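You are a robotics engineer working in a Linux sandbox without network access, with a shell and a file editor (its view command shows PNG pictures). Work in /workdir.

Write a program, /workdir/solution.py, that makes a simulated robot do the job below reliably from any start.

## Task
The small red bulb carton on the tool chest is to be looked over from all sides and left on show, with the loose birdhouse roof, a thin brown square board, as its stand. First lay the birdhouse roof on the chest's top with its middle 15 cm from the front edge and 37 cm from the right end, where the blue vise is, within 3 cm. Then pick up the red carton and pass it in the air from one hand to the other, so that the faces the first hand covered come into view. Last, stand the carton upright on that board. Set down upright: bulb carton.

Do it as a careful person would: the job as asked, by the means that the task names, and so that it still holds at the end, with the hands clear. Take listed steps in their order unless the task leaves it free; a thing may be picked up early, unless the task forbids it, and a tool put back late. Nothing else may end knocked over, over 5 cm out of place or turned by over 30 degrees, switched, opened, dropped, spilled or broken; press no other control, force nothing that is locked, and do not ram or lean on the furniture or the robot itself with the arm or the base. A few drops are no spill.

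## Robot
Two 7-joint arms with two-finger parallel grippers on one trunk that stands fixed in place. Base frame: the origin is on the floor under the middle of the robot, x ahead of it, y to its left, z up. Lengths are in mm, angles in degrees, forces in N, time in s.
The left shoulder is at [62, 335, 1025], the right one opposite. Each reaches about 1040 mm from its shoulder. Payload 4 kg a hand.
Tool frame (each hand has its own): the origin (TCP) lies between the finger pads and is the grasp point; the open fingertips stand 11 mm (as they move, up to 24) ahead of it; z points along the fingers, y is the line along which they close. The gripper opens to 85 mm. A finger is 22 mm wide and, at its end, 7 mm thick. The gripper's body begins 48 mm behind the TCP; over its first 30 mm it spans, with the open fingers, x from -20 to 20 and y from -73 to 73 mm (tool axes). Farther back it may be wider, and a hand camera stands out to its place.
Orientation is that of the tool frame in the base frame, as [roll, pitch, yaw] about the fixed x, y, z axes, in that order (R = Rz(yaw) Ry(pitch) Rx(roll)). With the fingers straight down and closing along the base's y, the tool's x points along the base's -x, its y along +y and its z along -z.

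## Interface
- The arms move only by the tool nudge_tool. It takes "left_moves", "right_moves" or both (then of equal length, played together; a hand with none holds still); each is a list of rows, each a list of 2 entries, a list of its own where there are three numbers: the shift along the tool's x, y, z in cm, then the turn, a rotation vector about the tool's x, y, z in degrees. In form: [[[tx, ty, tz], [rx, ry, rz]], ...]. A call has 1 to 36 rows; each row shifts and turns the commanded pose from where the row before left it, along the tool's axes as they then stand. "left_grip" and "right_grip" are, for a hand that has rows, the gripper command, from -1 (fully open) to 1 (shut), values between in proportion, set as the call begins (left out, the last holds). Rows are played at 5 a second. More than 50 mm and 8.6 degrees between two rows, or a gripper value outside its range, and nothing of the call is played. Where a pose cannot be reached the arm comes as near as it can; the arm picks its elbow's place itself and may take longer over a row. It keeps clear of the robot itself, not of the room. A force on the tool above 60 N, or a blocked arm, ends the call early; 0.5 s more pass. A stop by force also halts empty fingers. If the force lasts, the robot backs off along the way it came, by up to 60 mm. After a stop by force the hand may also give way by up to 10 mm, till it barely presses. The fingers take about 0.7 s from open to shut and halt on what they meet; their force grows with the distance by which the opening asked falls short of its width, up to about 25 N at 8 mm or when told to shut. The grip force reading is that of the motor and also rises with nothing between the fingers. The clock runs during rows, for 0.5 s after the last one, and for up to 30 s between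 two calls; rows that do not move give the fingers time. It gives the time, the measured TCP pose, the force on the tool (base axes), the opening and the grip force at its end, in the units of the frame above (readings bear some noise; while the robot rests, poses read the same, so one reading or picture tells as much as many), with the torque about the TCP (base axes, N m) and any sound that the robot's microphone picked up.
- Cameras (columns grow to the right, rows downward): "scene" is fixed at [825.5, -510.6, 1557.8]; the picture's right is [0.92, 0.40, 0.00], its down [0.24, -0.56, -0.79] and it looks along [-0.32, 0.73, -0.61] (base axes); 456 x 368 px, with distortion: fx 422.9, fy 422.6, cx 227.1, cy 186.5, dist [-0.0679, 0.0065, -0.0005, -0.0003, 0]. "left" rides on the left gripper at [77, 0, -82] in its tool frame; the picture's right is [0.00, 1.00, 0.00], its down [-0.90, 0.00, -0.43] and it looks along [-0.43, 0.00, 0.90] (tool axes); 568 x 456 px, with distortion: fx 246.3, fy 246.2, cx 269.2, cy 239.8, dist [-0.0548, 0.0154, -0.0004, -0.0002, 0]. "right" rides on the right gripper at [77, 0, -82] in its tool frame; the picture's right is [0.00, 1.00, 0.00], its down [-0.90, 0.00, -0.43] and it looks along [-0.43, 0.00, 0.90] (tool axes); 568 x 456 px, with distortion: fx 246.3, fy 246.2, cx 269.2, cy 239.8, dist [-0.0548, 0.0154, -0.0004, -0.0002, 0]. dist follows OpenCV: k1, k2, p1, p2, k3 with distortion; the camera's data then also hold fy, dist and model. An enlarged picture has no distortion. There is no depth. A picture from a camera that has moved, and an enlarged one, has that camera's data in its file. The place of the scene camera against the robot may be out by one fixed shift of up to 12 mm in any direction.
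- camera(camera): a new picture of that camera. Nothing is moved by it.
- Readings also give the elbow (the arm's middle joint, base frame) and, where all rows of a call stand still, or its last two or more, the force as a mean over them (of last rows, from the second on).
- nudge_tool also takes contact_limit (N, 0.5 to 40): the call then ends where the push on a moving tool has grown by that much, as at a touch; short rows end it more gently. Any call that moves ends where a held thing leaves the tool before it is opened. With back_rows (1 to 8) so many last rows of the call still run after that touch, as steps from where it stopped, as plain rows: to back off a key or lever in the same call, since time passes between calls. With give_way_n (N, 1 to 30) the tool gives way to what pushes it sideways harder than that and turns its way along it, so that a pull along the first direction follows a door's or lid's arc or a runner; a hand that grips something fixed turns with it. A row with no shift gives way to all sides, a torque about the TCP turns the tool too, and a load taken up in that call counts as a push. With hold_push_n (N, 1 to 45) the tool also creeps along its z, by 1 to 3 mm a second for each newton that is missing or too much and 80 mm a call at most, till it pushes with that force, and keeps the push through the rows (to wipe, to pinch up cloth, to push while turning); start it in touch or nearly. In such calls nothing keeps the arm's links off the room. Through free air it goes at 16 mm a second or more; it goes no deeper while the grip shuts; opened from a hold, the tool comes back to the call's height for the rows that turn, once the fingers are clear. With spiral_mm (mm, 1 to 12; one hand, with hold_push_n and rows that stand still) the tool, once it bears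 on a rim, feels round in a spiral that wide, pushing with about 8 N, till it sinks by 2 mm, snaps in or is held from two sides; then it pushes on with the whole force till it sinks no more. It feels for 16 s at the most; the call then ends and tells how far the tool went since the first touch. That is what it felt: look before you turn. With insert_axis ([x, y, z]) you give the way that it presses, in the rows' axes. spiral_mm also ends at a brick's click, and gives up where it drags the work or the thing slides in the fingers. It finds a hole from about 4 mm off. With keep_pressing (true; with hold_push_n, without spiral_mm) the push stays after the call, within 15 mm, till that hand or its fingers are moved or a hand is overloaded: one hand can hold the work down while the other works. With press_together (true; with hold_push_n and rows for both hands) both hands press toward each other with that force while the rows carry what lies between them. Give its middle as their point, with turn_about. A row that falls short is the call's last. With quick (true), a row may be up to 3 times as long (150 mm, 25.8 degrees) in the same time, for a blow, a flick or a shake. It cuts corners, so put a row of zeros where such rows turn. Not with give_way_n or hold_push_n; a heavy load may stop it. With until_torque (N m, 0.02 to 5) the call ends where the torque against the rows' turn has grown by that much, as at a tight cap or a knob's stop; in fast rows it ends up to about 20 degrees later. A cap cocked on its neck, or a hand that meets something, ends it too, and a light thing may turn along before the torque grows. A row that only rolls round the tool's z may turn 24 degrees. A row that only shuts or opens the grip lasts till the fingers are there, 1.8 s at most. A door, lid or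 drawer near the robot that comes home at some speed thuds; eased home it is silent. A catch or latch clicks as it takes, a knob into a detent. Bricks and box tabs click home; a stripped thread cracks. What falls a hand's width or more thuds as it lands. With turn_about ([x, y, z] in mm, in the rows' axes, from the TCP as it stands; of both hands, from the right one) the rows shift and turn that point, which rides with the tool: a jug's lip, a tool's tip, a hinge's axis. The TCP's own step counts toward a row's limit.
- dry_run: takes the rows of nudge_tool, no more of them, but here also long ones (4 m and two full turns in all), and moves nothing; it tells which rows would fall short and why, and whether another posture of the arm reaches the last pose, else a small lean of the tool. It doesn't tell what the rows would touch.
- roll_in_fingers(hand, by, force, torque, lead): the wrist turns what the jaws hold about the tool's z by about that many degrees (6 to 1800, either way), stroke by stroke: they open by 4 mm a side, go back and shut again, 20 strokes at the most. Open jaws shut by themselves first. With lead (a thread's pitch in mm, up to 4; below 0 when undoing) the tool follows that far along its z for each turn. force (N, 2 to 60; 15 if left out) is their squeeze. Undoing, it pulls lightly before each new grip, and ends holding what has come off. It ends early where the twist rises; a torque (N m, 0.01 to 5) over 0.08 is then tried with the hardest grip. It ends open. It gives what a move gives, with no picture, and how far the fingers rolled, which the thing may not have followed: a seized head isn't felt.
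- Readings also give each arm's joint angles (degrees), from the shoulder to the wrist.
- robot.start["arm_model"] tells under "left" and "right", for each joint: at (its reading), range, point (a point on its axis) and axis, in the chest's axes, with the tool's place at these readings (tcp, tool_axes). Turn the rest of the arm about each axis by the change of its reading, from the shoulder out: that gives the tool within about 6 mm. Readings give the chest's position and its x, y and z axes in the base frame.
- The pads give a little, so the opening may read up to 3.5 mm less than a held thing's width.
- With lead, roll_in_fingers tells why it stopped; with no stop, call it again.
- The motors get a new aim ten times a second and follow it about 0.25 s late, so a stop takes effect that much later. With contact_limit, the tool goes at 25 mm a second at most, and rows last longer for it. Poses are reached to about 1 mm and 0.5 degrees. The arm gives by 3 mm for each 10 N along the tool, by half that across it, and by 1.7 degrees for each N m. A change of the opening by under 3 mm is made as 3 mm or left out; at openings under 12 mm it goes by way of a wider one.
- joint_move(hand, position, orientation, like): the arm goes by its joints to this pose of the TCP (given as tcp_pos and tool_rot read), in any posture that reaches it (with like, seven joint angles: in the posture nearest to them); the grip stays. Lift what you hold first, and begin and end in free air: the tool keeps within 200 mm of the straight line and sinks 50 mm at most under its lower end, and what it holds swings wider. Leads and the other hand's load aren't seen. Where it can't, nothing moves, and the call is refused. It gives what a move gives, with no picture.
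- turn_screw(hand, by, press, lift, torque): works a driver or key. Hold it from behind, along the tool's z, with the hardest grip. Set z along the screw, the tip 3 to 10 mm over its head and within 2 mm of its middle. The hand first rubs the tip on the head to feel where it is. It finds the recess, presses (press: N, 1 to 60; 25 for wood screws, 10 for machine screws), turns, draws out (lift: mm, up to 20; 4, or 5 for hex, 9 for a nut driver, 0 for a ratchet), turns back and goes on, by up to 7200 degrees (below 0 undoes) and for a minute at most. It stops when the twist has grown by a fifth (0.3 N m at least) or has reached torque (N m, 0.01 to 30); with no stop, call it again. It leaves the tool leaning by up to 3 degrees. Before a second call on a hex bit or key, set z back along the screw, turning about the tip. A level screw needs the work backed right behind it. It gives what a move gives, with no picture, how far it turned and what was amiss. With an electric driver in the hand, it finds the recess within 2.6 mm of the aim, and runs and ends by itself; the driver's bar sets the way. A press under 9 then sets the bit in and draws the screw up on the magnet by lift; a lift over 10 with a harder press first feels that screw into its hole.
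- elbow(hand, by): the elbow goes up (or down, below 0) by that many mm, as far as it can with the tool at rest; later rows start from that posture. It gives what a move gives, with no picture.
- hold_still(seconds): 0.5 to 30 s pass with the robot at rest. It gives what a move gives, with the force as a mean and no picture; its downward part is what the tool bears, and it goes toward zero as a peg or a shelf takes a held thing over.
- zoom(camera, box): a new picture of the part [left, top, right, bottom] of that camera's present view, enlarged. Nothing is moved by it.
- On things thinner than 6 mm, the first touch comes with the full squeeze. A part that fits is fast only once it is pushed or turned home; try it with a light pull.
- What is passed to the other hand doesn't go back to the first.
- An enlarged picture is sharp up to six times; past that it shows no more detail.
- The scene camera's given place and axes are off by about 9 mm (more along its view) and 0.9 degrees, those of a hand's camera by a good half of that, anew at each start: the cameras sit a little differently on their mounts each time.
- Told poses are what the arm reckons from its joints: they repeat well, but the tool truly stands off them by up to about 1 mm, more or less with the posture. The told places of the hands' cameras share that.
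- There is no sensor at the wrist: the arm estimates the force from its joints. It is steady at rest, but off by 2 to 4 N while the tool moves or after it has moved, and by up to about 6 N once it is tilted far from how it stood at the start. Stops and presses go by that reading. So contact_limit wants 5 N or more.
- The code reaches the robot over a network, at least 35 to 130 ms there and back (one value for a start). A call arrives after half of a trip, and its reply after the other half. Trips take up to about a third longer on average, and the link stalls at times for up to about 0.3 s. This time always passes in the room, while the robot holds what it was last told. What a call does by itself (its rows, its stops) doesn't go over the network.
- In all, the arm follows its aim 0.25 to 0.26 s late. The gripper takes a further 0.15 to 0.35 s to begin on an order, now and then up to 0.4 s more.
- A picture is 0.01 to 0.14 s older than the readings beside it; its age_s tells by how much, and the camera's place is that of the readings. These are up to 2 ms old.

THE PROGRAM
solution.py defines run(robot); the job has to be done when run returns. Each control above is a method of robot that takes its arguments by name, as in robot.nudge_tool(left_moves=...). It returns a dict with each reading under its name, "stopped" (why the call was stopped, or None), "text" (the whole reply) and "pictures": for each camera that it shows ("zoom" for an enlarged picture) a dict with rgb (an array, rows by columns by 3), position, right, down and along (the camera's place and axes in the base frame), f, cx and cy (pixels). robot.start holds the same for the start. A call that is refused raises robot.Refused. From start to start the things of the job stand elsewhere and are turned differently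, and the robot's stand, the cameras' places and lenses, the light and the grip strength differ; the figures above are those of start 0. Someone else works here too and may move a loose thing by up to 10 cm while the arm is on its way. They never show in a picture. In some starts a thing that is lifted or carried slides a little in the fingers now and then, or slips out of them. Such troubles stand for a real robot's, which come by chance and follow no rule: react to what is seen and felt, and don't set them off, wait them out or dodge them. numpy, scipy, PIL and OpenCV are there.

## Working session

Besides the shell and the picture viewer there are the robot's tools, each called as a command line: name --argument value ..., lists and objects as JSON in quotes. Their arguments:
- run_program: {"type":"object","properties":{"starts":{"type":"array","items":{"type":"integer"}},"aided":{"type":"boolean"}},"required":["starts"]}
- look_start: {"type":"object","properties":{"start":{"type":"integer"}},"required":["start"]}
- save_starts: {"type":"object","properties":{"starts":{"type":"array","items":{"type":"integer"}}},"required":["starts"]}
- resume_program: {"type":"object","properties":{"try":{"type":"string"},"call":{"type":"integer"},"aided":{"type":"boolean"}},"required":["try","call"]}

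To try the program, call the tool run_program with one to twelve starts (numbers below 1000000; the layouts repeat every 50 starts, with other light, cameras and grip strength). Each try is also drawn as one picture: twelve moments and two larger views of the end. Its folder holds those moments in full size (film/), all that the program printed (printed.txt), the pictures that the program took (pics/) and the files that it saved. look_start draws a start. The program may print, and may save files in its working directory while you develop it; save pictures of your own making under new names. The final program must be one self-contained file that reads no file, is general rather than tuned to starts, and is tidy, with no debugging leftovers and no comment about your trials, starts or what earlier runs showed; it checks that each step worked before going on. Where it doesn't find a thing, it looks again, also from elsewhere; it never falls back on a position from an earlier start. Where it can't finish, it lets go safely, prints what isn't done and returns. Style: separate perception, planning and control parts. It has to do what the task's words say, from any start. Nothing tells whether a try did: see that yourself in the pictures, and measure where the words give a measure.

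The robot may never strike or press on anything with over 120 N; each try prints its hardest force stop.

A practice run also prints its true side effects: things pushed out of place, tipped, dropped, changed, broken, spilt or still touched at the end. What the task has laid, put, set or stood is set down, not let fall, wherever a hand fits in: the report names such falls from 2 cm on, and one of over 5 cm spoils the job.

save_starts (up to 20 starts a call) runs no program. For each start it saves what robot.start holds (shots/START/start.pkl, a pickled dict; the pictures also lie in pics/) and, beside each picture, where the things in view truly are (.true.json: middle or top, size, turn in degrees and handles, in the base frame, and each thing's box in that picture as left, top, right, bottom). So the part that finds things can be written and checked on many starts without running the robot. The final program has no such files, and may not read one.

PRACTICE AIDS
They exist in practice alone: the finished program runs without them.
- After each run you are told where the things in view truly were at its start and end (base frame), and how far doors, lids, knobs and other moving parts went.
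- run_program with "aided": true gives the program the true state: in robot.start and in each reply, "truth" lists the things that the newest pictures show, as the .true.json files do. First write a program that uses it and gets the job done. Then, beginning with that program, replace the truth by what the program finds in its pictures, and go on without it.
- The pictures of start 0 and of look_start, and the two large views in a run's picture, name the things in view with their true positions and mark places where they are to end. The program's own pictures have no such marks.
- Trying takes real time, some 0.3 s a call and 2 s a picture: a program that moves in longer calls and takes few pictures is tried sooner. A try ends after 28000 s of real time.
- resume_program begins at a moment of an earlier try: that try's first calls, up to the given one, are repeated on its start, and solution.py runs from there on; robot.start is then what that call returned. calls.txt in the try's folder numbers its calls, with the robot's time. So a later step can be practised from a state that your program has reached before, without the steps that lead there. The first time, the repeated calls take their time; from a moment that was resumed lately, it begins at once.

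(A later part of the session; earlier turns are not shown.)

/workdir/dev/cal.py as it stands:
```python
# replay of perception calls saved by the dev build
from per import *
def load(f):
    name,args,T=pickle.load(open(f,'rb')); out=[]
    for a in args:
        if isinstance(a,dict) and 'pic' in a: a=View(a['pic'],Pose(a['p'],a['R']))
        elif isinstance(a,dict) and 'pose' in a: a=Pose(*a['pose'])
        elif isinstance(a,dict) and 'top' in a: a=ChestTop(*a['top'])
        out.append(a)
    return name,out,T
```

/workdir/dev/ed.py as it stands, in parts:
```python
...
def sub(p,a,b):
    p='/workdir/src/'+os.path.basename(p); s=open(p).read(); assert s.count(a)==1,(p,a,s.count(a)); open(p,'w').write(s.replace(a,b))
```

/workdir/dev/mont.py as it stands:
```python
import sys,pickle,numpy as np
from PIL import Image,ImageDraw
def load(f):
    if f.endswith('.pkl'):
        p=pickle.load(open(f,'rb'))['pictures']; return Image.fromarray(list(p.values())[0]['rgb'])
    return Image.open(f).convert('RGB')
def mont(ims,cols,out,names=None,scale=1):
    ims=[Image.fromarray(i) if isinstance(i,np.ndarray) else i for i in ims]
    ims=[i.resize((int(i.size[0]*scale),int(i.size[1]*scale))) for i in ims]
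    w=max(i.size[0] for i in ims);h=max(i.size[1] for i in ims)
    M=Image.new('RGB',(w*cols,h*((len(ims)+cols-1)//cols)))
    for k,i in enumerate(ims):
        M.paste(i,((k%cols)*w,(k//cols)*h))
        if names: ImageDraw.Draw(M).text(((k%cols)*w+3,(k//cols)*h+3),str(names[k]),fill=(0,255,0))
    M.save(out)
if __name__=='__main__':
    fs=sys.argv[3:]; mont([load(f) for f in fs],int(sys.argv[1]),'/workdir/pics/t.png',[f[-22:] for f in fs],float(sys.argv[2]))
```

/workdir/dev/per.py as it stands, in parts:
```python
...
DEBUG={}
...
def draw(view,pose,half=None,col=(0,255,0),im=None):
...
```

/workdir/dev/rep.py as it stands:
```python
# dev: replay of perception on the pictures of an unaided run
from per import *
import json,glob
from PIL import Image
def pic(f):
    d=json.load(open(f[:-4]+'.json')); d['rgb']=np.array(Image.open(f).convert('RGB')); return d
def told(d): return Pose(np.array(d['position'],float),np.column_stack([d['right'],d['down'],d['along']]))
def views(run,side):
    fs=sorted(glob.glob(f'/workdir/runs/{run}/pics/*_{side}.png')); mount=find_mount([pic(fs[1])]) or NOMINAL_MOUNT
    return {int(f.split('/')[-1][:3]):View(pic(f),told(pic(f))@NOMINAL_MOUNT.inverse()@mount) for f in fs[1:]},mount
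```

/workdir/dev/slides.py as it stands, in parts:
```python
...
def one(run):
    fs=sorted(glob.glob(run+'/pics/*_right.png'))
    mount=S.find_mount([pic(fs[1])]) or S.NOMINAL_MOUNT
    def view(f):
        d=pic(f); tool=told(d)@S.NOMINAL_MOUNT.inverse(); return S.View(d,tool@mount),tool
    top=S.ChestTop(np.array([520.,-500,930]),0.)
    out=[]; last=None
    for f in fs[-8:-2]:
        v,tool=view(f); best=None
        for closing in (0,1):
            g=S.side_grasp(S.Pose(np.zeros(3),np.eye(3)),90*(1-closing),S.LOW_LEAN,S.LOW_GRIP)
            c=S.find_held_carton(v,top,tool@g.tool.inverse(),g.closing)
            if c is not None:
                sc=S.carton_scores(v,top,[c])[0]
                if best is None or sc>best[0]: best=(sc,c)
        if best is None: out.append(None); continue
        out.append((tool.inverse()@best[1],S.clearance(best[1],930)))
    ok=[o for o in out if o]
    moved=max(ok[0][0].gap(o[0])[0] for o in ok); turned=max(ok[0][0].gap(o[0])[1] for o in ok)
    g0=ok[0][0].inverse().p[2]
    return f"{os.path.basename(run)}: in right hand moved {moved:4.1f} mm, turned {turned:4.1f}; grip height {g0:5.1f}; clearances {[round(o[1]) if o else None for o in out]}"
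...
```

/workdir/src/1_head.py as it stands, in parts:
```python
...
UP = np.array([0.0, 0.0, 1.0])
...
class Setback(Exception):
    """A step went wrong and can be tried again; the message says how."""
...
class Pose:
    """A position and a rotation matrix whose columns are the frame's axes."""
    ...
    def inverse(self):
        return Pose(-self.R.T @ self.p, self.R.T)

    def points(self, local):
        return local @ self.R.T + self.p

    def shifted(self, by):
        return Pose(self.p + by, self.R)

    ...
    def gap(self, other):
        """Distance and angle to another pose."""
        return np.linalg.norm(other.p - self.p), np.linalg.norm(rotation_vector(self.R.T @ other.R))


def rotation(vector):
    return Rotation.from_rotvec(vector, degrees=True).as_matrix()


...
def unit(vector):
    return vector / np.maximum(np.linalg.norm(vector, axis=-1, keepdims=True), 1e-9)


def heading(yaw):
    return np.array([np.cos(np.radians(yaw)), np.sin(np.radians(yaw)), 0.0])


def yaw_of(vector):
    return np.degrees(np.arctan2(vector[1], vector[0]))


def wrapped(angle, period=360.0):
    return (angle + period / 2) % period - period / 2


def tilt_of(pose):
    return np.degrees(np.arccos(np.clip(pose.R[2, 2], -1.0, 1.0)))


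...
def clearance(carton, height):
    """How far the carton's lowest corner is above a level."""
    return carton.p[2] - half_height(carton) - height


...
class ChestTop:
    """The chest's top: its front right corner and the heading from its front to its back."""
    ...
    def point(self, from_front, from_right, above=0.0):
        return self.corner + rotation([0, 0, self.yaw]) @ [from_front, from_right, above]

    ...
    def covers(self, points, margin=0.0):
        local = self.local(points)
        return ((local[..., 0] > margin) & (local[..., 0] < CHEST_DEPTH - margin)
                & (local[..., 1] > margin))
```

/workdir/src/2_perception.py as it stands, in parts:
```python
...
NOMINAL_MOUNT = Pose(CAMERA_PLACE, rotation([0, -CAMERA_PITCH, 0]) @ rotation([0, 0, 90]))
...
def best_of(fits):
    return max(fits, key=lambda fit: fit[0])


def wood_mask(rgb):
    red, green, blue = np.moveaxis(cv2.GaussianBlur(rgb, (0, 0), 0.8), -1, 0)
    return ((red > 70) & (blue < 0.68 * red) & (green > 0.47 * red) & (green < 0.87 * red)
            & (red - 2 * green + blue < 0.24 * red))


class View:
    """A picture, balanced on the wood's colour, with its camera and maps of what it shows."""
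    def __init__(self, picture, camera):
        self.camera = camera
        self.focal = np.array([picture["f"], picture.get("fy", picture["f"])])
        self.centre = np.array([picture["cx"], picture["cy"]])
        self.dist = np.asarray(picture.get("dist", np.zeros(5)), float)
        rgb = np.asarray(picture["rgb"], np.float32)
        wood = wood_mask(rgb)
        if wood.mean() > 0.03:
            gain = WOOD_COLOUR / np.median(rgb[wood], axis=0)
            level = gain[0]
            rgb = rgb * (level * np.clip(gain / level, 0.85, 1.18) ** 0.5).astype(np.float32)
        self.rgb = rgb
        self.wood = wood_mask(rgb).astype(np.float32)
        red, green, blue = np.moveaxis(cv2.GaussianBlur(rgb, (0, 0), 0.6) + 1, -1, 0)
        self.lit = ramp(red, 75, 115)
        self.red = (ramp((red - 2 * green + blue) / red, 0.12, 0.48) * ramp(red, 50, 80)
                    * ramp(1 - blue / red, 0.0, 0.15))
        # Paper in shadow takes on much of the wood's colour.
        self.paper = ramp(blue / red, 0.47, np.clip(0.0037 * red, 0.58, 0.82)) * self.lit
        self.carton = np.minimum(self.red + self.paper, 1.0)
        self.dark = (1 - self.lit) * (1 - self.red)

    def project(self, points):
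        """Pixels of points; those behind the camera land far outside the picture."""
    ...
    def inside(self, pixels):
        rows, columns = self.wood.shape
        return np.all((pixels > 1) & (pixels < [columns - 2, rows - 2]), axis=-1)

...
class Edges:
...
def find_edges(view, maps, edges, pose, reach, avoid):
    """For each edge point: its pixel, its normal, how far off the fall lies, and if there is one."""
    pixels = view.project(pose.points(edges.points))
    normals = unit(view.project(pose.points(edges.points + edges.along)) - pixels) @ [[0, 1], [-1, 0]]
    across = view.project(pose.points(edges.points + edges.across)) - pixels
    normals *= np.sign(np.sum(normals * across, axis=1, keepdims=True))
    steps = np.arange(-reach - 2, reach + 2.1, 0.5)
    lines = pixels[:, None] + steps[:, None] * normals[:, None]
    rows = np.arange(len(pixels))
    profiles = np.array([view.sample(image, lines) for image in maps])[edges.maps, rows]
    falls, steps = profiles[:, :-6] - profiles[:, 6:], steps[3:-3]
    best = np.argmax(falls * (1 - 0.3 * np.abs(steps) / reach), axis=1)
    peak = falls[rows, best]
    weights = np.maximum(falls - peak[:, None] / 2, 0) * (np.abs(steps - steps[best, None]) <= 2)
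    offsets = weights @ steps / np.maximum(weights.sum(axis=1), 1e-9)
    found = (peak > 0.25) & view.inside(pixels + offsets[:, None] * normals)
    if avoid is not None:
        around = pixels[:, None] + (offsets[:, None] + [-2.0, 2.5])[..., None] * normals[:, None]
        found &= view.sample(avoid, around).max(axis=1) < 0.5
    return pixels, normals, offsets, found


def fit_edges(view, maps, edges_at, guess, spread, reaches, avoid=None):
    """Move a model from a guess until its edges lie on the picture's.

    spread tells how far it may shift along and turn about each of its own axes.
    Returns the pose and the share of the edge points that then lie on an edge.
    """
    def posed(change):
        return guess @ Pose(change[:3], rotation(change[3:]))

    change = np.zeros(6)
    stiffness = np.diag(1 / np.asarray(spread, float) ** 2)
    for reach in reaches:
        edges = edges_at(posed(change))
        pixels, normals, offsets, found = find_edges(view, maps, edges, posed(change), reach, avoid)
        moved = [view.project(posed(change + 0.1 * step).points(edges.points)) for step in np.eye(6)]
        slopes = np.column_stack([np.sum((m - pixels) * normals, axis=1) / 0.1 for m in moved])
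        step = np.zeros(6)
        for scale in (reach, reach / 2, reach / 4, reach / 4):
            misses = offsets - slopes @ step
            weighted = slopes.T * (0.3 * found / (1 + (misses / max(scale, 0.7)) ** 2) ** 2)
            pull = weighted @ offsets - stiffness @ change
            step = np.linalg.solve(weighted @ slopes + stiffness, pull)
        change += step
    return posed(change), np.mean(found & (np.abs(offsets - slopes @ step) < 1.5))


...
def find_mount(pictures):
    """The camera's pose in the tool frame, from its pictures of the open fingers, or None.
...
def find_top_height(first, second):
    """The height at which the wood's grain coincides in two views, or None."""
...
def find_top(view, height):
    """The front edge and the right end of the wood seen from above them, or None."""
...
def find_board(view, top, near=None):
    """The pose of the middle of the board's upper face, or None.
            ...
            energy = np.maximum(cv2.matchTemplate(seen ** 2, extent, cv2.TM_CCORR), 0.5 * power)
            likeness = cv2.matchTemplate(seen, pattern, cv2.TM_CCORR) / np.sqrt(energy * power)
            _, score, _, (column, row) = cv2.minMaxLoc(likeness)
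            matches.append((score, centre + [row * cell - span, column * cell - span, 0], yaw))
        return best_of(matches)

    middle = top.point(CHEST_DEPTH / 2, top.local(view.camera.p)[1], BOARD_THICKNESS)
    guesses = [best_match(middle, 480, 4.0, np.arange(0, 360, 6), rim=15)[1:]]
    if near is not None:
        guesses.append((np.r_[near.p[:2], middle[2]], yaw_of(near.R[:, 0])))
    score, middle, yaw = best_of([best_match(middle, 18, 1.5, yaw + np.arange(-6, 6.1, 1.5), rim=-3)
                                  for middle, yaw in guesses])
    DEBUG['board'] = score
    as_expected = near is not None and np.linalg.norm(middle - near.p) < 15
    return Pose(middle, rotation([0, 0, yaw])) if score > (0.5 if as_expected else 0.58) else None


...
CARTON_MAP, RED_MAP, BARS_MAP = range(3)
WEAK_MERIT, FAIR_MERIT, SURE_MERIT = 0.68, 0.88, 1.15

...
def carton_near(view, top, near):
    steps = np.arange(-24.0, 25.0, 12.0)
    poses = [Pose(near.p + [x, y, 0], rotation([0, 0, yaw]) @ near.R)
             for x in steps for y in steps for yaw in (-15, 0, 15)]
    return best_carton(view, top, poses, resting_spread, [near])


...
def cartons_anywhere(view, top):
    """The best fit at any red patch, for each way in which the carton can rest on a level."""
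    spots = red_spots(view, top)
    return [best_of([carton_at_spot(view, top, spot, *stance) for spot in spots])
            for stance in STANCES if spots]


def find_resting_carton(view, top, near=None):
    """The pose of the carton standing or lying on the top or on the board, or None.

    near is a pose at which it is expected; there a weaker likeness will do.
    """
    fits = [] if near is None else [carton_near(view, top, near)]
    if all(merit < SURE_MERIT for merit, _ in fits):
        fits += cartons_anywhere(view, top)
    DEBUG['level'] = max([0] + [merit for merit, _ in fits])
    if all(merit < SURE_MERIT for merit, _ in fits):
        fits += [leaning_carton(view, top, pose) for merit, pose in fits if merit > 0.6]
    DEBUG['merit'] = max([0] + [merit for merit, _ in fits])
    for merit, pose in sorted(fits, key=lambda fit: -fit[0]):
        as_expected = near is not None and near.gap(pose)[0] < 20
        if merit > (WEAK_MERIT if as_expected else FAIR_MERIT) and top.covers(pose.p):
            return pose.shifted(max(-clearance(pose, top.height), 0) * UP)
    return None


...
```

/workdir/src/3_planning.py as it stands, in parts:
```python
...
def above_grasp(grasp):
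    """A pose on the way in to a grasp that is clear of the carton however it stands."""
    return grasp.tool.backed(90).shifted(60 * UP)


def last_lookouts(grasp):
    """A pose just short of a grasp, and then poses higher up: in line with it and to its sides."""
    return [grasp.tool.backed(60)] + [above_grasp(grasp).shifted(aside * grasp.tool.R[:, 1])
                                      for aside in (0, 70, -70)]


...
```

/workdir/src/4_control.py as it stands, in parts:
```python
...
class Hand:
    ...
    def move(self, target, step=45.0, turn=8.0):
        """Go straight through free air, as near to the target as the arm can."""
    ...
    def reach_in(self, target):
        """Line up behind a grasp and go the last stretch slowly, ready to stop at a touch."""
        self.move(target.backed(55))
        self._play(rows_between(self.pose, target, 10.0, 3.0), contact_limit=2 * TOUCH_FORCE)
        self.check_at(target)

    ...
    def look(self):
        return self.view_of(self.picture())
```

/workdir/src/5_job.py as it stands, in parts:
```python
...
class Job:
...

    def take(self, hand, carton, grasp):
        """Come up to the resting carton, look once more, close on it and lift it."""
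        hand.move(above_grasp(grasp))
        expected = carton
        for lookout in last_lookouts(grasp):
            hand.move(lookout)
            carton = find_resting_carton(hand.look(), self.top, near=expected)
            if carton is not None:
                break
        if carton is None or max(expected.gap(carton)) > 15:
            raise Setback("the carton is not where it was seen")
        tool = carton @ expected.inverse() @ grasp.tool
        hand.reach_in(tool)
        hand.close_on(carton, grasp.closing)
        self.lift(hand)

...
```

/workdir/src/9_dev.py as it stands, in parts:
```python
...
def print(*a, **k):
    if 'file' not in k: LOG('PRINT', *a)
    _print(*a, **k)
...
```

View /workdir/pics/t.png

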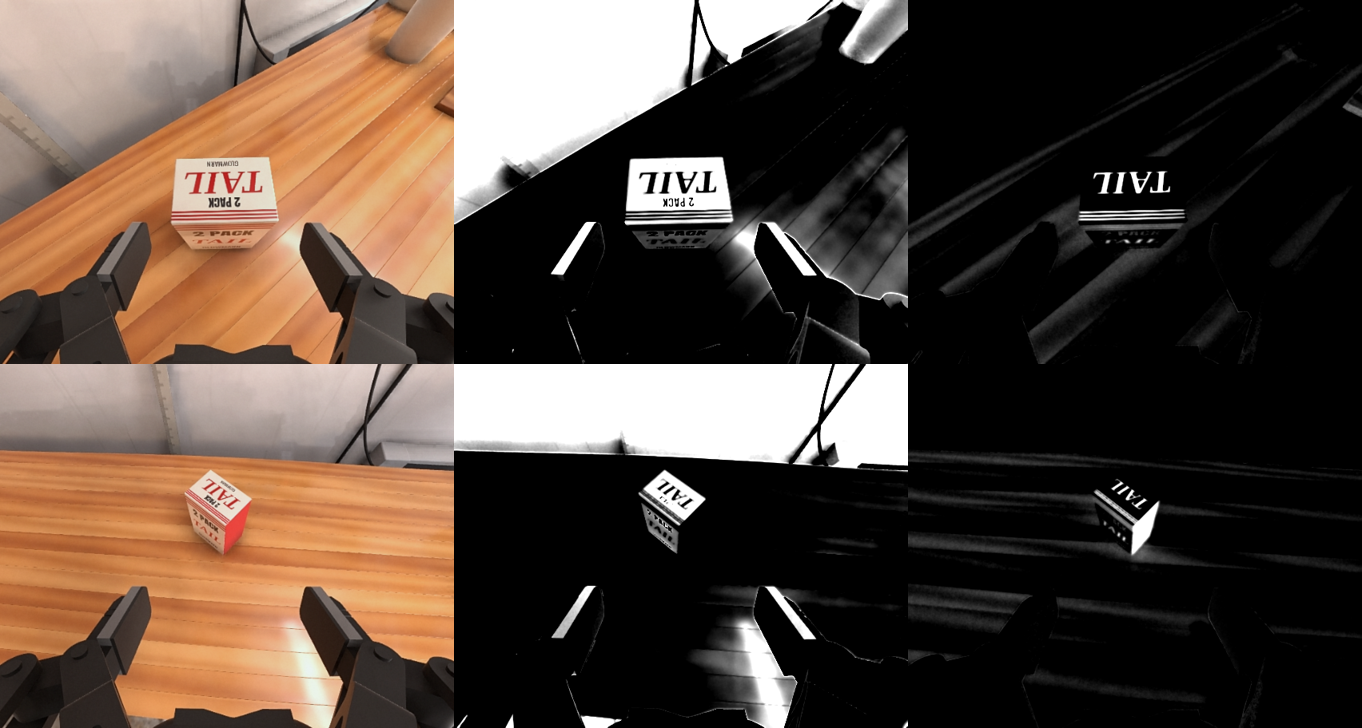

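```bash
cd /workdir/dev && cat > cols.py <<'E'
import os; os.environ['OMP_NUM_THREADS']=os.environ['OPENBLAS_NUM_THREADS']='1'
from rep import *
seen=set(); rows=[]
for run in sorted(glob.glob('/workdir/runs/0[1-3]*_start*')):
    st=int(run.split('start')[-1])
    if st in seen: continue
    for side,n in (('left',4),('right',8)):
        f=f'{run}/pics/{n:03d}_{side}.png'
        if not os.path.exists(f): continue
        seen.add(st); rgb=np.array(Image.open(f).convert('RGB')).astype(np.float32); w=wood_mask(rgb)
        m=np.median(rgb[w],axis=0); fin=np.median(rgb[400:440,20:120].reshape(-1,3),axis=0)
        rows.append((st,side,*m,m[1]/m[0],m[2]/m[0],(rgb[w][:,0]>252).mean(),*fin))
A=np.array([r[2:] for r in rows]); np.set_printoptions(precision=2)
print(len(A)); 
for q in (0,5,25,50,75,95,100): print(q,np.percentile(A,q,axis=0))
for r in rows:
    if r[0] in (11910,10): print(r[:2],np.array(r[2:]))
V,m=views('033_start11910','left'); v=V[53]; raw=pic('/workdir/runs/033_start11910/pics/053_left.png')['rgb']
for name,(y0,y1,x0,x1) in dict(top=(200,206,230,260),front=(296,306,232,242),front2=(283,288,325,335),wood=(280,310,160,200),wood2=(330,360,230,300),glare=(300,320,350,370),wall=(30,80,50,200)).items():
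    a=np.median(v.rgb[y0:y1,x0:x1].reshape(-1,3),axis=0); print(name,np.median(raw[y0:y1,x0:x1].reshape(-1,3),axis=0),a,a/a[0])
E
python3 cols.py; nproc
```

```text
148
0 [155.   106.    64.     0.58   0.32   0.    17.    18.    15.  ]
5 [167.35 112.    68.35   0.63   0.38   0.    25.    21.    18.68]
25 [181.   120.    74.     0.66   0.4    0.    32.88  30.    28.  ]
50 [191.   127.    78.     0.67   0.41   0.    36.    33.5   32.  ]
75 [202.   135.    83.     0.68   0.42   0.    41.    38.    36.  ]
95 [219.   145.    90.     0.7    0.44   0.05  46.65  43.    40.83]
100 [240.   161.    97.     0.74   0.48   0.27  51.    45.    47.  ]
(10, 'left') [219.   147.    91.     0.67   0.42   0.01  46.    39.    36.  ]
(10, 'right') [191.   129.    79.     0.68   0.41   0.    37.    36.    35.  ]
(11910, 'left') [210.   131.    77.     0.62   0.37   0.02  25.    19.    16.  ]
(11910, 'right') [182.   120.    74.     0.66   0.41   0.    36.    33.    32.  ]
top [255. 234. 216.] [228.85 214.92 196.77] [1.   0.94 0.86]
front [237. 171. 129.] [212.69 157.06 117.52] [1.   0.74 0.55]
front2 [217.5 134.   96.5] [195.19 123.08  87.91] [1.   0.63 0.45]
wood [113.   78.5  61. ] [101.41  72.1   55.57] [1.   0.71 0.55]
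wood2 [199. 116.  69.] [178.59 106.54  62.86] [1.   0.6  0.35]
glare [255.  212.  179.5] [228.85 194.72 163.52] [1.   0.85 0.71]
wall [235. 206. 194.] [210.9  189.21 176.73] [1.   0.9  0.84]
2
```

```bash
cd /workdir/dev && cat > mk_cases.py <<'E'
# dev: resting-carton cases (picture, camera, top, reference pose) from saved runs
import os; os.environ['OMP_NUM_THREADS']=os.environ['OPENBLAS_NUM_THREADS']='1'
from rep import *
import multiprocessing as mp
cv2.setNumThreads(1)
def one(run):
    name=os.path.basename(run); fs=sorted(glob.glob(run+'/pics/*_left.png')); fr=sorted(glob.glob(run+'/pics/*_right.png'))
    try:
        ml=find_mount([pic(fs[1])]); mr=find_mount([pic(fr[1])])
        if ml is None or mr is None: return []
        cam=lambda f,m: told(pic(f))@NOMINAL_MOUNT.inverse()@m
        top=find_top(View(pic(fr[4]),cam(fr[4],mr)),930.)
        L=[f for f in fs[2:] if int(f.split('/')[-1][:3])>20][:3]
        ref=find_resting_carton(View(pic(L[1]),cam(L[1],ml)),top)
        if ref is None or tilt_of(ref)>3: return []
        out=[(name,k,f,cam(f,ml),top,ref) for k,f in zip(('sweep','close','last'),L)]
        v=View(pic(fr[-1]),cam(fr[-1],mr)); end=find_resting_carton(v,top)
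        if end is not None and '11910' not in name and abs(end.p[2]-996)<5: out.append((name,'end',fr[-1],v.camera,top,end))
        return [(n,k,f,(c.p,c.R),(t.corner,t.yaw),(r.p,r.R)) for n,k,f,c,t,r in out]
    except Exception as e: print(name,repr(e)); return []
runs=[r for n in ('025','027','028','030','031','032','033') for r in sorted(glob.glob(f'/workdir/runs/{n}_*'))]+glob.glob('/workdir/runs/01[89]_start10')
with mp.Pool(2) as p: C=sum(p.map(one,runs),[])
pickle.dump(C,open('cases.pkl','wb')); print(len(runs),len(C))
E
cat > margin.py <<'E'
# dev: true merit against best false merit. usage: margin.py KINDS CASTS [variant ...]
import os; os.environ['OMP_NUM_THREADS']=os.environ['OPENBLAS_NUM_THREADS']='1'
from rep import *
import multiprocessing as mp, variants
cv2.setNumThreads(1)
CAST=dict(none=(1,1,1),warm=(1.08,1.01,0.96),cold=(0.94,1.0,1.06),bright=(1.2,1.2,1.2),dim=(.8,.8,.8))
def one(a):
    (name,kind,f,c,t,r),cast=a; d=pic(f); d['rgb']=np.clip(d['rgb']*np.array(CAST[cast]),0,255).astype(np.uint8)
    v,top,ref=View(d,Pose(*c)),ChestTop(*t),Pose(*r)
    fits=cartons_anywhere(v,top)
    if kind in('close','last'): fits.append(carton_near(v,top,ref.shifted([2,-2,0])))
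    good=lambda p: ref.gap(p)[0]<12 and tilt_of(p)<10 and abs(wrapped(yaw_of(p.R[:,0])-yaw_of(ref.R[:,0]),180))<12
    T=max([(m,ref.gap(p)[0]) for m,p in fits if good(p)],default=(0,0))
    return name,T[0],max([m for m,p in fits if not good(p)],default=0),T[1]
C=pickle.load(open('cases.pkl','rb'))
for var in sys.argv[3:] or ['base']:
    src=open('/workdir/src/2_perception.py').read()
    for k in var.split('+'):
        for a,b in variants.V[k]: assert a in src,a; src=src.replace(a,b)
    exec(src)
    for kind in sys.argv[1].split(','):
        for cast in sys.argv[2].split(','):
            with mp.Pool(2) as p: R=p.map(one,[(c,cast) for c in C if c[1]==kind])
            T,F,E=np.array([r[1:] for r in R]).T; w=R[np.argmin(T-F)]; q=lambda a,s:' '.join('%.2f'%x for x in np.percentile(a,s))
            print(f'{var:14}{kind:6}{cast:7}n={len(R)} true {q(T,[0,5,50])} | false {q(F,[50,95,100])} | margin {q(T-F,[0,5,50])} lost {sum(T<=F)} | err {q(E,[50,100])} worst {w[0][4:]}',flush=True)
E
cat > variants.py <<'E'
V=dict(base=[],
 full=[("np.clip(gain / level, 0.85, 1.18) ** 0.5","np.clip(gain / level, 0.8, 1.25)")],
 most=[("np.clip(gain / level, 0.85, 1.18) ** 0.5","np.clip(gain / level, 0.8, 1.25) ** 0.8")],
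 length=[("    return posed(change), np.mean(found & (np.abs(offsets - slopes @ step) < 1.5))",
  "    lengths = np.linalg.norm(view.project(posed(change).points(edges.points + edges.along)) - view.project(posed(change).points(edges.points)), axis=1) * view.inside(pixels) + 0.3\n    return posed(change), np.average(found & (np.abs(offsets - slopes @ step) < 1.5), weights=lengths)")],
)
E
time python3 mk_cases.py && time python3 margin.py last none,warm base full
```

```text
56 189
base          last  none   n=49 true 0.74 0.95 1.29 | false 0.94 1.00 1.02 | margin -0.17 0.01 0.34 lost 2 | err 2.00 4.86 worst start11910
base          last  warm   n=49 true 0.73 0.80 1.27 | false 0.94 0.99 1.00 | margin -0.18 -0.15 0.33 lost 5 | err 2.27 5.35 worst start10
full          last  none   n=49 true 0.76 0.91 1.29 | false 0.95 1.00 1.02 | margin -0.15 -0.06 0.33 lost 4 | err 2.09 5.01 worst start10
full          last  warm   n=49 true 0.78 0.91 1.29 | false 0.94 1.00 1.02 | margin -0.14 -0.05 0.34 lost 4 | err 2.10 4.88 worst start10
real	1m33.012s
user	2m30.845s
sys	0m9.689s

real	2m50.042s
user	4m49.833s
sys	0m15.292s
```

```bash
cd /workdir/dev && sed -i 's/^            T,F,E=.*/&; pickle.dump(R,open("last_R.pkl","wb"))/' margin.py && python3 margin.py last none full+length full && python3 - <<'E'
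from rep import *
from mont import mont
R=pickle.load(open('last_R.pkl','rb')); C=[c for c in pickle.load(open('cases.pkl','rb')) if c[1]=='last']
order=np.argsort([r[1]-r[2] for r in R])[:6]; ims=[];names=[]
g=lambda a:(np.dstack([a]*3)*255).astype(np.uint8)
rows=[[],[],[]]
for i in order:
    n,k,f,c,t,r=C[i]; v=View(pic(f),Pose(*c)); u=v.project(r[0][None])[0].astype(int); sl=(slice(max(u[1]-110,0),max(u[1]-110,0)+170),slice(u[0]-100,u[0]+100))
    rows[0].append(np.clip(v.rgb,0,255).astype(np.uint8)[sl]); rows[1].append(g(v.carton)[sl]); rows[2].append(g(v.red)[sl]); names.append('%s %.2f %.2f'%R[i][:3])
mont(sum(rows,[]),6,'/workdir/pics/t.png',names+['']*12,scale=1.15)
E
```

```text
full+length   last  none   n=49 true 0.86 0.99 1.29 | false 0.97 1.03 1.05 | margin -0.07 0.01 0.31 lost 3 | err 2.09 5.01 worst start10
full          last  none   n=49 true 0.76 0.91 1.29 | false 0.95 1.00 1.02 | margin -0.15 -0.06 0.33 lost 4 | err 2.09 5.01 worst start10
```

View /workdir/pics/t.png

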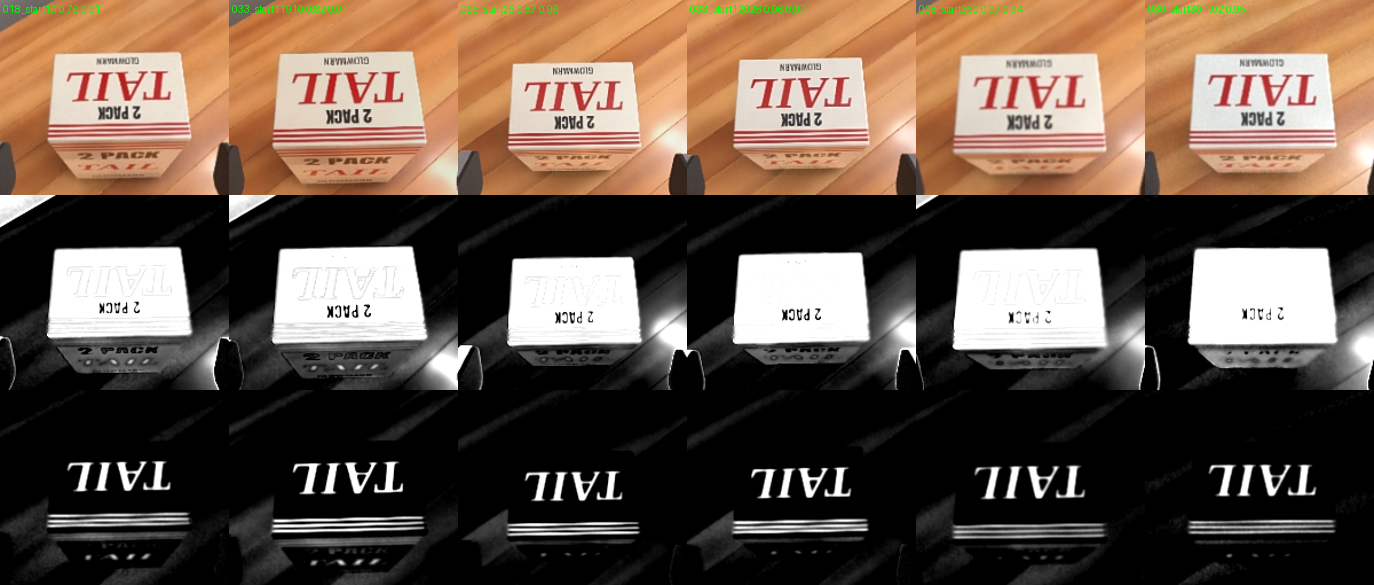

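```bash
cd /workdir && cp solution.py dev/solution_v1.py && cp src/2_perception.py dev/2_perception_v1.py && cat dev/ed.py && cd dev && python3 - <<'E'
from ed import sub
P='2_perception.py'
import inspect; print(inspect.getsource(sub))
E
```

```text
import os
def sub(p,a,b):
    p='/workdir/src/'+os.path.basename(p); s=open(p).read(); assert s.count(a)==1,(p,a,s.count(a)); open(p,'w').write(s.replace(a,b))
def sub(p,a,b):
    p='/workdir/src/'+os.path.basename(p); s=open(p).read(); assert s.count(a)==1,(p,a,s.count(a)); open(p,'w').write(s.replace(a,b))
```

```bash
cd /workdir/dev && python3 - <<'E'
from ed import sub
P='2_perception.py'
sub(P,"""            level = gain[0]
            rgb = rgb * (level * np.clip(gain / level, 0.85, 1.18) ** 0.5).astype(np.float32)
""","""            rgb = rgb * np.clip(gain, 0.8 * gain[0], 1.25 * gain[0]).astype(np.float32)
""")
sub(P,'''    """For each edge point: its pixel, its normal, how far off the fall lies, and if there is one."""
    pixels = view.project(pose.points(edges.points))
    normals = unit(view.project(pose.points(edges.points + edges.along)) - pixels) @ [[0, 1], [-1, 0]]
''','''    """Look across each edge point for the fall of its map.

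    Returns its pixel, its normal, its pixels per mm, how far off the fall lies, and if there is one.
    """
    pixels = view.project(pose.points(edges.points))
    tangents = view.project(pose.points(edges.points + edges.along)) - pixels
    normals = unit(tangents) @ [[0, 1], [-1, 0]]
''')
sub(P,"    return pixels, normals, offsets, found\n","    return pixels, normals, np.linalg.norm(tangents, axis=1), offsets, found\n")
sub(P,"    Returns the pose and the share of the edge points that then lie on an edge.","    Returns the pose and the share of its edges' length in the picture that then lies on an edge.")
sub(P,"""        edges = edges_at(posed(change))
        pixels, normals, offsets, found = find_edges(view, maps, edges, posed(change), reach, avoid)
""","""        pose = posed(change)
        edges = edges_at(pose)
        pixels, normals, lengths, offsets, found = find_edges(view, maps, edges, pose, reach, avoid)
""")
sub(P,"    return posed(change), np.mean(found & (np.abs(offsets - slopes @ step) < 1.5))",
"""    on_edge = found & (np.abs(offsets - slopes @ step) < 1.5)
    return posed(change), np.average(on_edge, weights=np.clip(lengths, 0.1, 4.0))""")
sub(P,"WEAK_MERIT, FAIR_MERIT, SURE_MERIT = 0.68, 0.88, 1.15","FAIR_MERIT, SURE_MERIT, CREDIT_IF_EXPECTED = 0.88, 1.15, 0.2")
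sub(P,"""    near is a pose at which it is expected; there a weaker likeness will do.
""","""    near is a pose at which it is expected. That pose gets credit, since from a single view
    the top of a standing carton with shaded sides can pass for a lying one.
""")
sub(P,"""    for merit, pose in sorted(fits, key=lambda fit: -fit[0]):
        as_expected = near is not None and near.gap(pose)[0] < 20
        if merit > (WEAK_MERIT if as_expected else FAIR_MERIT) and top.covers(pose.p):
            return pose.shifted(max(-clearance(pose, top.height), 0) * UP)
    return None
""","""    if near is not None:
        fits = [(merit + CREDIT_IF_EXPECTED * (max(near.gap(pose)) < 20), pose) for merit, pose in fits]
    fits = [(merit, pose) for merit, pose in fits if merit > FAIR_MERIT and top.covers(pose.p)]
    if not fits:
        return None
    _, pose = best_of(fits)
    return pose.shifted(max(-clearance(pose, top.height), 0) * UP)
""")
J='5_job.py'
sub(J,'''    def take(self, hand, carton, grasp):
        """Come up to the resting carton, look once more, close on it and lift it."""
        hand.move(above_grasp(grasp))
        expected = carton
        for lookout in last_lookouts(grasp):
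            hand.move(lookout)
            carton = find_resting_carton(hand.look(), self.top, near=expected)
            if carton is not None:
                break
        if carton is None or max(expected.gap(carton)) > 15:
            raise Setback("the carton is not where it was seen")
        tool = carton @ expected.inverse() @ grasp.tool
        hand.reach_in(tool)
''','''    def confirm_carton(self, hand, expected, lookouts):
        for lookout in lookouts:
            hand.move(lookout)
            carton = find_resting_carton(hand.look(), self.top, near=expected)
            if carton is not None and max(expected.gap(carton)) < 15:
                return carton
        raise Setback("the carton is not where it was seen")

    def take(self, hand, expected, grasp):
        """Come up to the resting carton, look once more, close on it and lift it."""
        hand.move(above_grasp(grasp))
        carton = self.confirm_carton(hand, expected, last_lookouts(grasp))
        hand.reach_in(carton @ expected.inverse() @ grasp.tool)
''')
E
time python3 margin.py last,close none,warm base; time python3 margin.py sweep,end none base
```

```text
base          last  none   n=49 true 0.90 1.02 1.29 | false 0.98 1.04 1.06 | margin -0.04 0.03 0.31 lost 2 | err 2.09 5.01 worst start10
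base          last  warm   n=49 true 0.90 1.01 1.29 | false 0.97 1.04 1.06 | margin -0.04 0.04 0.31 lost 2 | err 2.10 4.88 worst start10
base          close none   n=49 true 1.10 1.10 1.28 | false 0.72 0.91 0.96 | margin 0.35 0.36 0.51 lost 0 | err 0.46 2.44 worst start467
base          close warm   n=49 true 1.10 1.11 1.28 | false 0.74 0.94 0.96 | margin 0.34 0.36 0.50 lost 0 | err 0.42 2.89 worst start1033
base          sweep none   n=49 true 0.00 1.12 1.25 | false 0.65 1.01 1.20 | margin -1.20 0.21 0.62 lost 1 | err 2.24 7.14 worst start153
base          end   none   n=42 true 1.13 1.18 1.35 | false 0.75 0.95 0.97 | margin 0.37 0.40 0.53 lost 0 | err 0.35 1.57 worst start26
real	2m48.812s
user	4m42.997s
sys	0m14.645s

real	1m12.103s
user	1m59.312s
sys	0m6.687s
```

```bash
cd /workdir/dev && cat > wrongnear.py <<'E'
# dev: the carton is NOT where expected -> must not be confirmed wrongly
import os; os.environ['OMP_NUM_THREADS']=os.environ['OPENBLAS_NUM_THREADS']='1'
from rep import *
import multiprocessing as mp
cv2.setNumThreads(1)
def one(a):
    i,(name,kind,f,c,t,r)=a; rng=np.random.default_rng(i); v,top,ref=View(pic(f),Pose(*c)),ChestTop(*t),Pose(*r)
    d=rng.uniform(12,70); near=Pose(ref.p+d*heading(rng.uniform(0,360)),rotation([0,0,rng.choice([0,rng.uniform(-40,40)])])@ref.R)
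    c=find_resting_carton(v,top,near)
    ok=c is not None and max(near.gap(c))<15
    return name,d,ok,None if c is None else round(ref.gap(c)[0],1),None if c is None else round(abs(wrapped(yaw_of(c.R[:,0])-yaw_of(ref.R[:,0]),180)),1)
C=[c for c in pickle.load(open('cases.pkl','rb')) if c[1]=='last']
with mp.Pool(2) as p: R=p.map(one,list(enumerate(C*3)))
print(len(R),'confirmed',sum(r[2] for r in R),'none',sum(r[3] is None for r in R),'found right',sum(r[3] is not None and r[3]<8 for r in R))
print('wrongly confirmed',[r for r in R if r[2] and (r[3]>8 or r[4]>8)])
E
time python3 wrongnear.py; python3 - <<'E'
from rep import *
from mont import mont
C=[c for c in pickle.load(open('cases.pkl','rb')) if 'start153' in c[0]][:3]; ims=[]
for n,k,f,c,t,r in C:
    v=View(pic(f),Pose(*c)); p=find_resting_carton(v,ChestTop(*t)); print(k,f[-12:],r[0],None if p is None else (p.p,yaw_of(p.R[:,0]),tilt_of(p)),yaw_of(r[1][:,0]))
    ims.append(draw(v,p,im=draw(v,Pose(*r),col=(0,0,255))))
mont(ims,3,'/workdir/pics/t.png',scale=.8)
E
grep -n "bulb\|truth" /workdir/runs/028_start153/log.txt | head -5; python3 trouble.py 028 2>&1 | grep 153
```

```text
147 confirmed 3 none 0 found right 139
wrongly confirmed []
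sweep 044_left.png [899.5 541.4 987.2] (array([914.9, 540. , 985. ]), np.float64(36.845124187865665), np.float64(0.10236141506981908)) 51.28212193482416
close 048_left.png [899.5 541.4 987.2] (array([899.2, 541.4, 988. ]), np.float64(51.41383940438383), np.float64(0.17195483672331777)) 51.28212193482416
last 053_left.png [899.5 541.4 987.2] (array([898.7, 541.6, 987.9]), np.float64(52.029156856096385), np.float64(0.25995811534610463)) 51.28212193482416
2:[  0    0.0]    TRUTH bulb box [898.0, 542.0, 985.0] 52.0 0
40:[ 48   78.1]    TRUTH bulb box [898.0, 542.0, 1028.0] 52.0 0
41:[ 49   79.2]    TRUTH bulb box [898.0, 542.0, 1027.0] 52.0 0
44:[ 51   83.9]    TRUTH bulb box [748.0, 83.0, 1024.0] -45.0 1
46:[ 52   85.6]    TRUTH bulb box [748.0, 82.0, 1024.0] -45.0 1
028_start153 F [14.0, 14.8]  [-2.2 1.7 -2.5] 0.93   [ 5.4 -0.7 -11.1] 0.91  merit>=1.08 board>=0.66 c51 l slid -4 tilt 1  
real	1m22.134s
user	2m32.824s
sys	0m6.726s
```

View /workdir/pics/t.png

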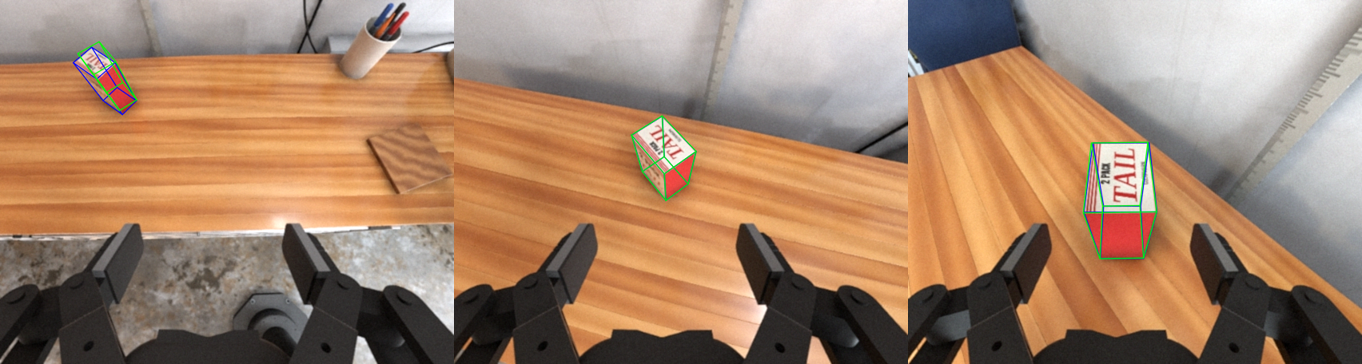

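```bash
cd /workdir/dev && cat > t_rest.py <<'E'
# dev: mount / height / corner / board finders on all saved runs, for a given perception source
import os; os.environ['OMP_NUM_THREADS']=os.environ['OPENBLAS_NUM_THREADS']='1'
from rep import *
import multiprocessing as mp
cv2.setNumThreads(1)
CAST=dict(none=(1,1,1),warm=(1.08,1.01,0.96),cold=(0.94,1.0,1.06),bright=(1.2,1.2,1.2),dim=(.8,.8,.8))
def one(a):
    run,cast=a
    def P(f):
        d=pic(f); d['rgb']=np.clip(d['rgb']*np.array(CAST[cast]),0,255).astype(np.uint8); return d
    fl=sorted(glob.glob(run+'/pics/*_left.png')); fr=sorted(glob.glob(run+'/pics/*_right.png')); o={'run':run[-10:]}
    ml=find_mount([P(fl[1])]); o['sl']=DEBUG['share']; mr=find_mount([P(fr[1])]); o['sr']=DEBUG['share']
    o['m']=np.r_[[np.nan]*3 if ml is None else ml.p,[np.nan]*3 if mr is None else mr.p]
    if mr is None or not fr[4].endswith('017_right.png'): return o
    V=lambda f: View(P(f),told(pic(f))@NOMINAL_MOUNT.inverse()@mr)
    o['h']=find_top_height(V(fr[2]),V(fr[3])) or np.nan
    top=find_top(V(fr[4]),930.)
    o['c']=np.nan if top is None else np.abs(wrapped(top.corner[:2]-[520,-469],50)).max(); o['yaw']=np.nan if top is None else abs(top.yaw)
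    if top is not None:
        b=find_board(V(fr[6]),top); o['b']=DEBUG['board']
        b=find_board(V(fr[-2]),top,Pose(top.point(150,380,11),b.R) if b else None); o['be']=DEBUG['board']
    return o
runs=[r for n in ('027','028','030','031','032','033') for r in sorted(glob.glob(f'/workdir/runs/{n}_*'))]
M={}
for spec in sys.argv[1:]:
    src,cast=spec.split(':'); exec(open({'old':'2_perception_v1.py','new':'../src/2_perception.py'}[src]).read())
    with mp.Pool(2) as p: R=p.map(one,[(r,cast) for r in runs])
    q=lambda k,s:' '.join('%.2f'%x for x in np.nanpercentile([r[k] for r in R if k in r],s))+' nan%d'%sum(np.isnan(r[k]) for r in R if k in r)
    m=np.array([r['m'] for r in R]); M.setdefault('ref',m)
    print(spec,'share L',q('sl',[0,5,50]),'R',q('sr',[0,5,50]),'| mount diff %.1f'%np.nanmax(np.abs(m-M['ref'])),'| h',q('h',[0,50,100]),'| corner',q('c',[50,100]),'yaw',q('yaw',[100]),'| board',q('b',[0,50]),'end',q('be',[0,10,50]),flush=True)
E
time python3 t_rest.py old:none new:none new:warm new:cold
```

```text
old:none share L 0.80 0.83 0.92 nan0 R 0.53 0.59 0.91 nan0 | mount diff 0.0 | h 926.89 932.74 939.25 nan0 | corner 3.02 7.77 nan0 yaw 1.44 nan0 | board 0.86 0.89 nan0 end 0.55 0.64 0.69 nan0
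new:none share L 0.81 0.84 0.91 nan0 R 0.56 0.59 0.90 nan0 | mount diff 0.1 | h 926.89 932.84 939.25 nan0 | corner 3.10 7.99 nan0 yaw 1.48 nan0 | board 0.86 0.89 nan0 end 0.55 0.63 0.69 nan0
new:warm share L 0.81 0.84 0.91 nan0 R 0.56 0.59 0.90 nan0 | mount diff 2.2 | h 926.89 933.07 939.25 nan0 | corner 3.23 7.96 nan0 yaw 1.46 nan0 | board 0.86 0.89 nan0 end 0.54 0.64 0.69 nan0
new:cold share L 0.81 0.84 0.91 nan0 R 0.56 0.59 0.90 nan0 | mount diff 0.1 | h 926.88 932.70 939.25 nan0 | corner 3.05 7.19 nan0 yaw 1.55 nan0 | board 0.86 0.89 nan0 end 0.55 0.63 0.69 nan0
real	1m43.010s
user	3m6.544s
sys	0m8.956s
```

```bash
cd /workdir/dev && time python3 t_all.py 011 012 013 015 016 023 024 029 028 2>&1 | tail -25
```

```text
   012_start1/c075_f rest 1.38 8.8 0.1
   013_start17/c036_ rest 1.20 8.8 0.0
   013_start27/c101_ rest 1.29 10.1 0.0
   013_start27/c120_ rest 1.22 10.0 0.0
   013_start27/c124_ rest 1.34 17.8 0.0
   013_start27/c142_ rest 1.18 9.1 0.0
   013_start27/c146_ rest 1.34 17.4 0.0
   013_start27/c162_ rest 1.17 9.4 0.0
   013_start27/c166_ rest 1.35 17.8 0.0
   013_start27/c184_ rest 1.18 8.9 0.0
   013_start27/c188_ rest 1.34 17.7 0.0
   013_start27/c204_ rest 1.16 9.6 0.0
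   013_start27/c208_ rest 1.34 18.3 0.0
   013_start27/c224_ rest 1.15 9.5 0.0
   013_start27/c228_ rest 1.36 17.9 0.0
   013_start27/c244_ rest 1.19 8.6 0.0
   013_start27/c248_ rest 1.29 16.2 0.0
   013_start27/c264_ rest 1.09 10.4 3.3
   013_start27/c268_ rest 1.30 16.2 0.0
   024_start18/c122_ rest 0.89 14.2 3.8
   028_start153/c036 rest 1.20 17.2 0.1
   028_start678/c036 rest 1.42 8.8 0.0
   029_start1/c078_f rest 1.40 8.5 0.1
   029_start1/c105_f rest 1.39 8.5 0.0
   029_start1/c166_f rest 1.15 13.1 0.1
real	2m58.223s
user	5m20.653s
sys	0m17.595s
```

```bash
cd /workdir/dev && python3 t_all.py 011 012 015 016 023 024 029 028 > /tmp/new.txt 2>&1; sed 's/^cv2.setNumThreads(1)/cv2.setNumThreads(1); import cal; exec(open("2_perception_v1.py").read()); cal.View=View/' t_all.py > t_all_old.py; python3 t_all_old.py 011 012 015 016 023 024 029 028 > /tmp/old.txt 2>&1; for f in old new; do echo $f; grep -v '^   ' /tmp/$f.txt; grep '^   ' /tmp/$f.txt | head -6; done
```

```text
old
rest upright 78 merit [0.77, 0.83, 1.13, 1.28] err [ 4.6  7.  16.5] tilt [0.1 0.6] none 11
rest lying 69 merit [1.26, 1.31, 1.36, 1.42] err [ 4.3  7.7 10.9] tilt [0.1 0.2] none 0
near upright 50 merit [0.93, 1.09, 1.24, 1.31] err [2.  4.9 5.6] tilt [0.3 0.6] none 0
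near lying 5 merit [1.31, 1.32, 1.35, 1.4] err [4.8 5.5 5.8] tilt [0.2 0.2] none 0
held upright 144 merit [1.0, 1.06, 1.1, 1.14] err [2.1 3.2 4.2] tilt [0.8 0.9] none 0
   024_start18/c107_ rest 0.77 nan nan
   024_start18/c125_ rest 0.78 nan nan
   024_start18/c110_ rest 0.78 nan nan
   024_start18/c113_ rest 0.83 nan nan
   024_start18/c098_ rest 0.83 nan nan
   024_start18/c095_ rest 0.83 nan nan
new
rest upright 78 merit [0.75, 0.83, 1.14, 1.27] err [ 4.3  6.9 17.2] tilt [0.1 3.8] none 8
rest lying 69 merit [1.26, 1.32, 1.36, 1.42] err [4.  7.  9.9] tilt [0.1 0.2] none 0
near upright 50 merit [1.0, 1.1, 1.24, 1.3] err [2.1 4.2 5.2] tilt [0.3 0.6] none 0
near lying 5 merit [1.31, 1.31, 1.33, 1.37] err [4.7 5.4 5.7] tilt [0.2 0.2] none 0
held upright 144 merit [0.99, 1.09, 1.12, 1.17] err [2.1 3.2 4.1] tilt [0.8 0.9] none 0
   024_start18/c110_ rest 0.75 nan nan
   024_start18/c125_ rest 0.75 nan nan
   024_start18/c107_ rest 0.76 nan nan
   024_start18/c098_ rest 0.83 nan nan
   024_start18/c101_ rest 0.83 nan nan
   024_start18/c119_ rest 0.84 nan nan
```

```bash
cd /workdir/dev && python3 - <<'E'
from cal import *
from mont import mont
fs=sorted(glob.glob('/workdir/runs/024_start18/c*resting_carton.pkl')); fs=[f for f in fs if int(f.split('/c')[-1][:3])>90]
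ims=[];names=[]
for f in fs:
    name,a,T=load(f); t=T['bulb box']; c=find_resting_carton(*a); n=f.split('/')[-1][:4]
    print(n,t['centre'],t['yaw'],t['tilt'],len(a),'merit %.2f'%DEBUG['merit'],None if c is None else c.p)
    u=a[0].project(np.array(t['centre'],float)[None])[0].astype(int); im=np.pad(draw(a[0],c),((90,90),(90,90),(0,0))); u=np.clip(u,0,[567,455])
    ims.append(im[u[1]:u[1]+180,u[0]:u[0]+180]); names.append(n)
mont(ims[:16],8,'/workdir/pics/t.png',names,scale=.95)
E
```

```text
c095 [708.0, -131.0, 993.0] -177.0 13 2 merit 1.23 [ 707.7 -130.6 1000.9]
c098 [708.0, -131.0, 993.0] -177.0 13 2 merit 0.83 None
c101 [708.0, -131.0, 993.0] -177.0 13 2 merit 0.83 None
c104 [708.0, -131.0, 993.0] -177.0 13 2 merit 0.88 None
c107 [708.0, -131.0, 993.0] -177.0 13 2 merit 0.76 None
c110 [708.0, -131.0, 993.0] -177.0 13 2 merit 0.75 None
c113 [708.0, -131.0, 993.0] -177.0 13 2 merit 1.21 [ 707.7 -130.7 1000.9]
c116 [708.0, -131.0, 993.0] -177.0 13 2 merit 0.84 None
c119 [708.0, -131.0, 993.0] -177.0 13 2 merit 0.84 None
c122 [708.0, -131.0, 993.0] -177.0 13 2 merit 0.89 [ 695.4 -133.2  999. ]
c125 [708.0, -131.0, 993.0] -177.0 13 2 merit 0.75 None
c128 [708.0, -131.0, 993.0] -177.0 13 2 merit 1.05 [ 710.  -134.4  998.1]
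c131 [708.0, -131.0, 993.0] -177.0 13 3 merit 1.24 [ 707.8 -132.9  997.4]
c135 [708.0, -131.0, 993.0] -177.0 13 3 merit 1.22 [ 708.7 -130.   995.7]
c167 [703.0, 152.0, 985.0] -142.0 0 2 merit 1.34 [703.9 149.  989.2]
c170 [703.0, 152.0, 985.0] -142.0 0 3 merit 1.40 [702.7 150.1 989.3]
c174 [703.0, 152.0, 985.0] -142.0 0 3 merit 1.32 [703.5 150.9 986.3]
c189 [723.0, -140.0, 996.0] 180.0 0 2 merit 1.28 [ 723.4 -141.3 1000.7]
```

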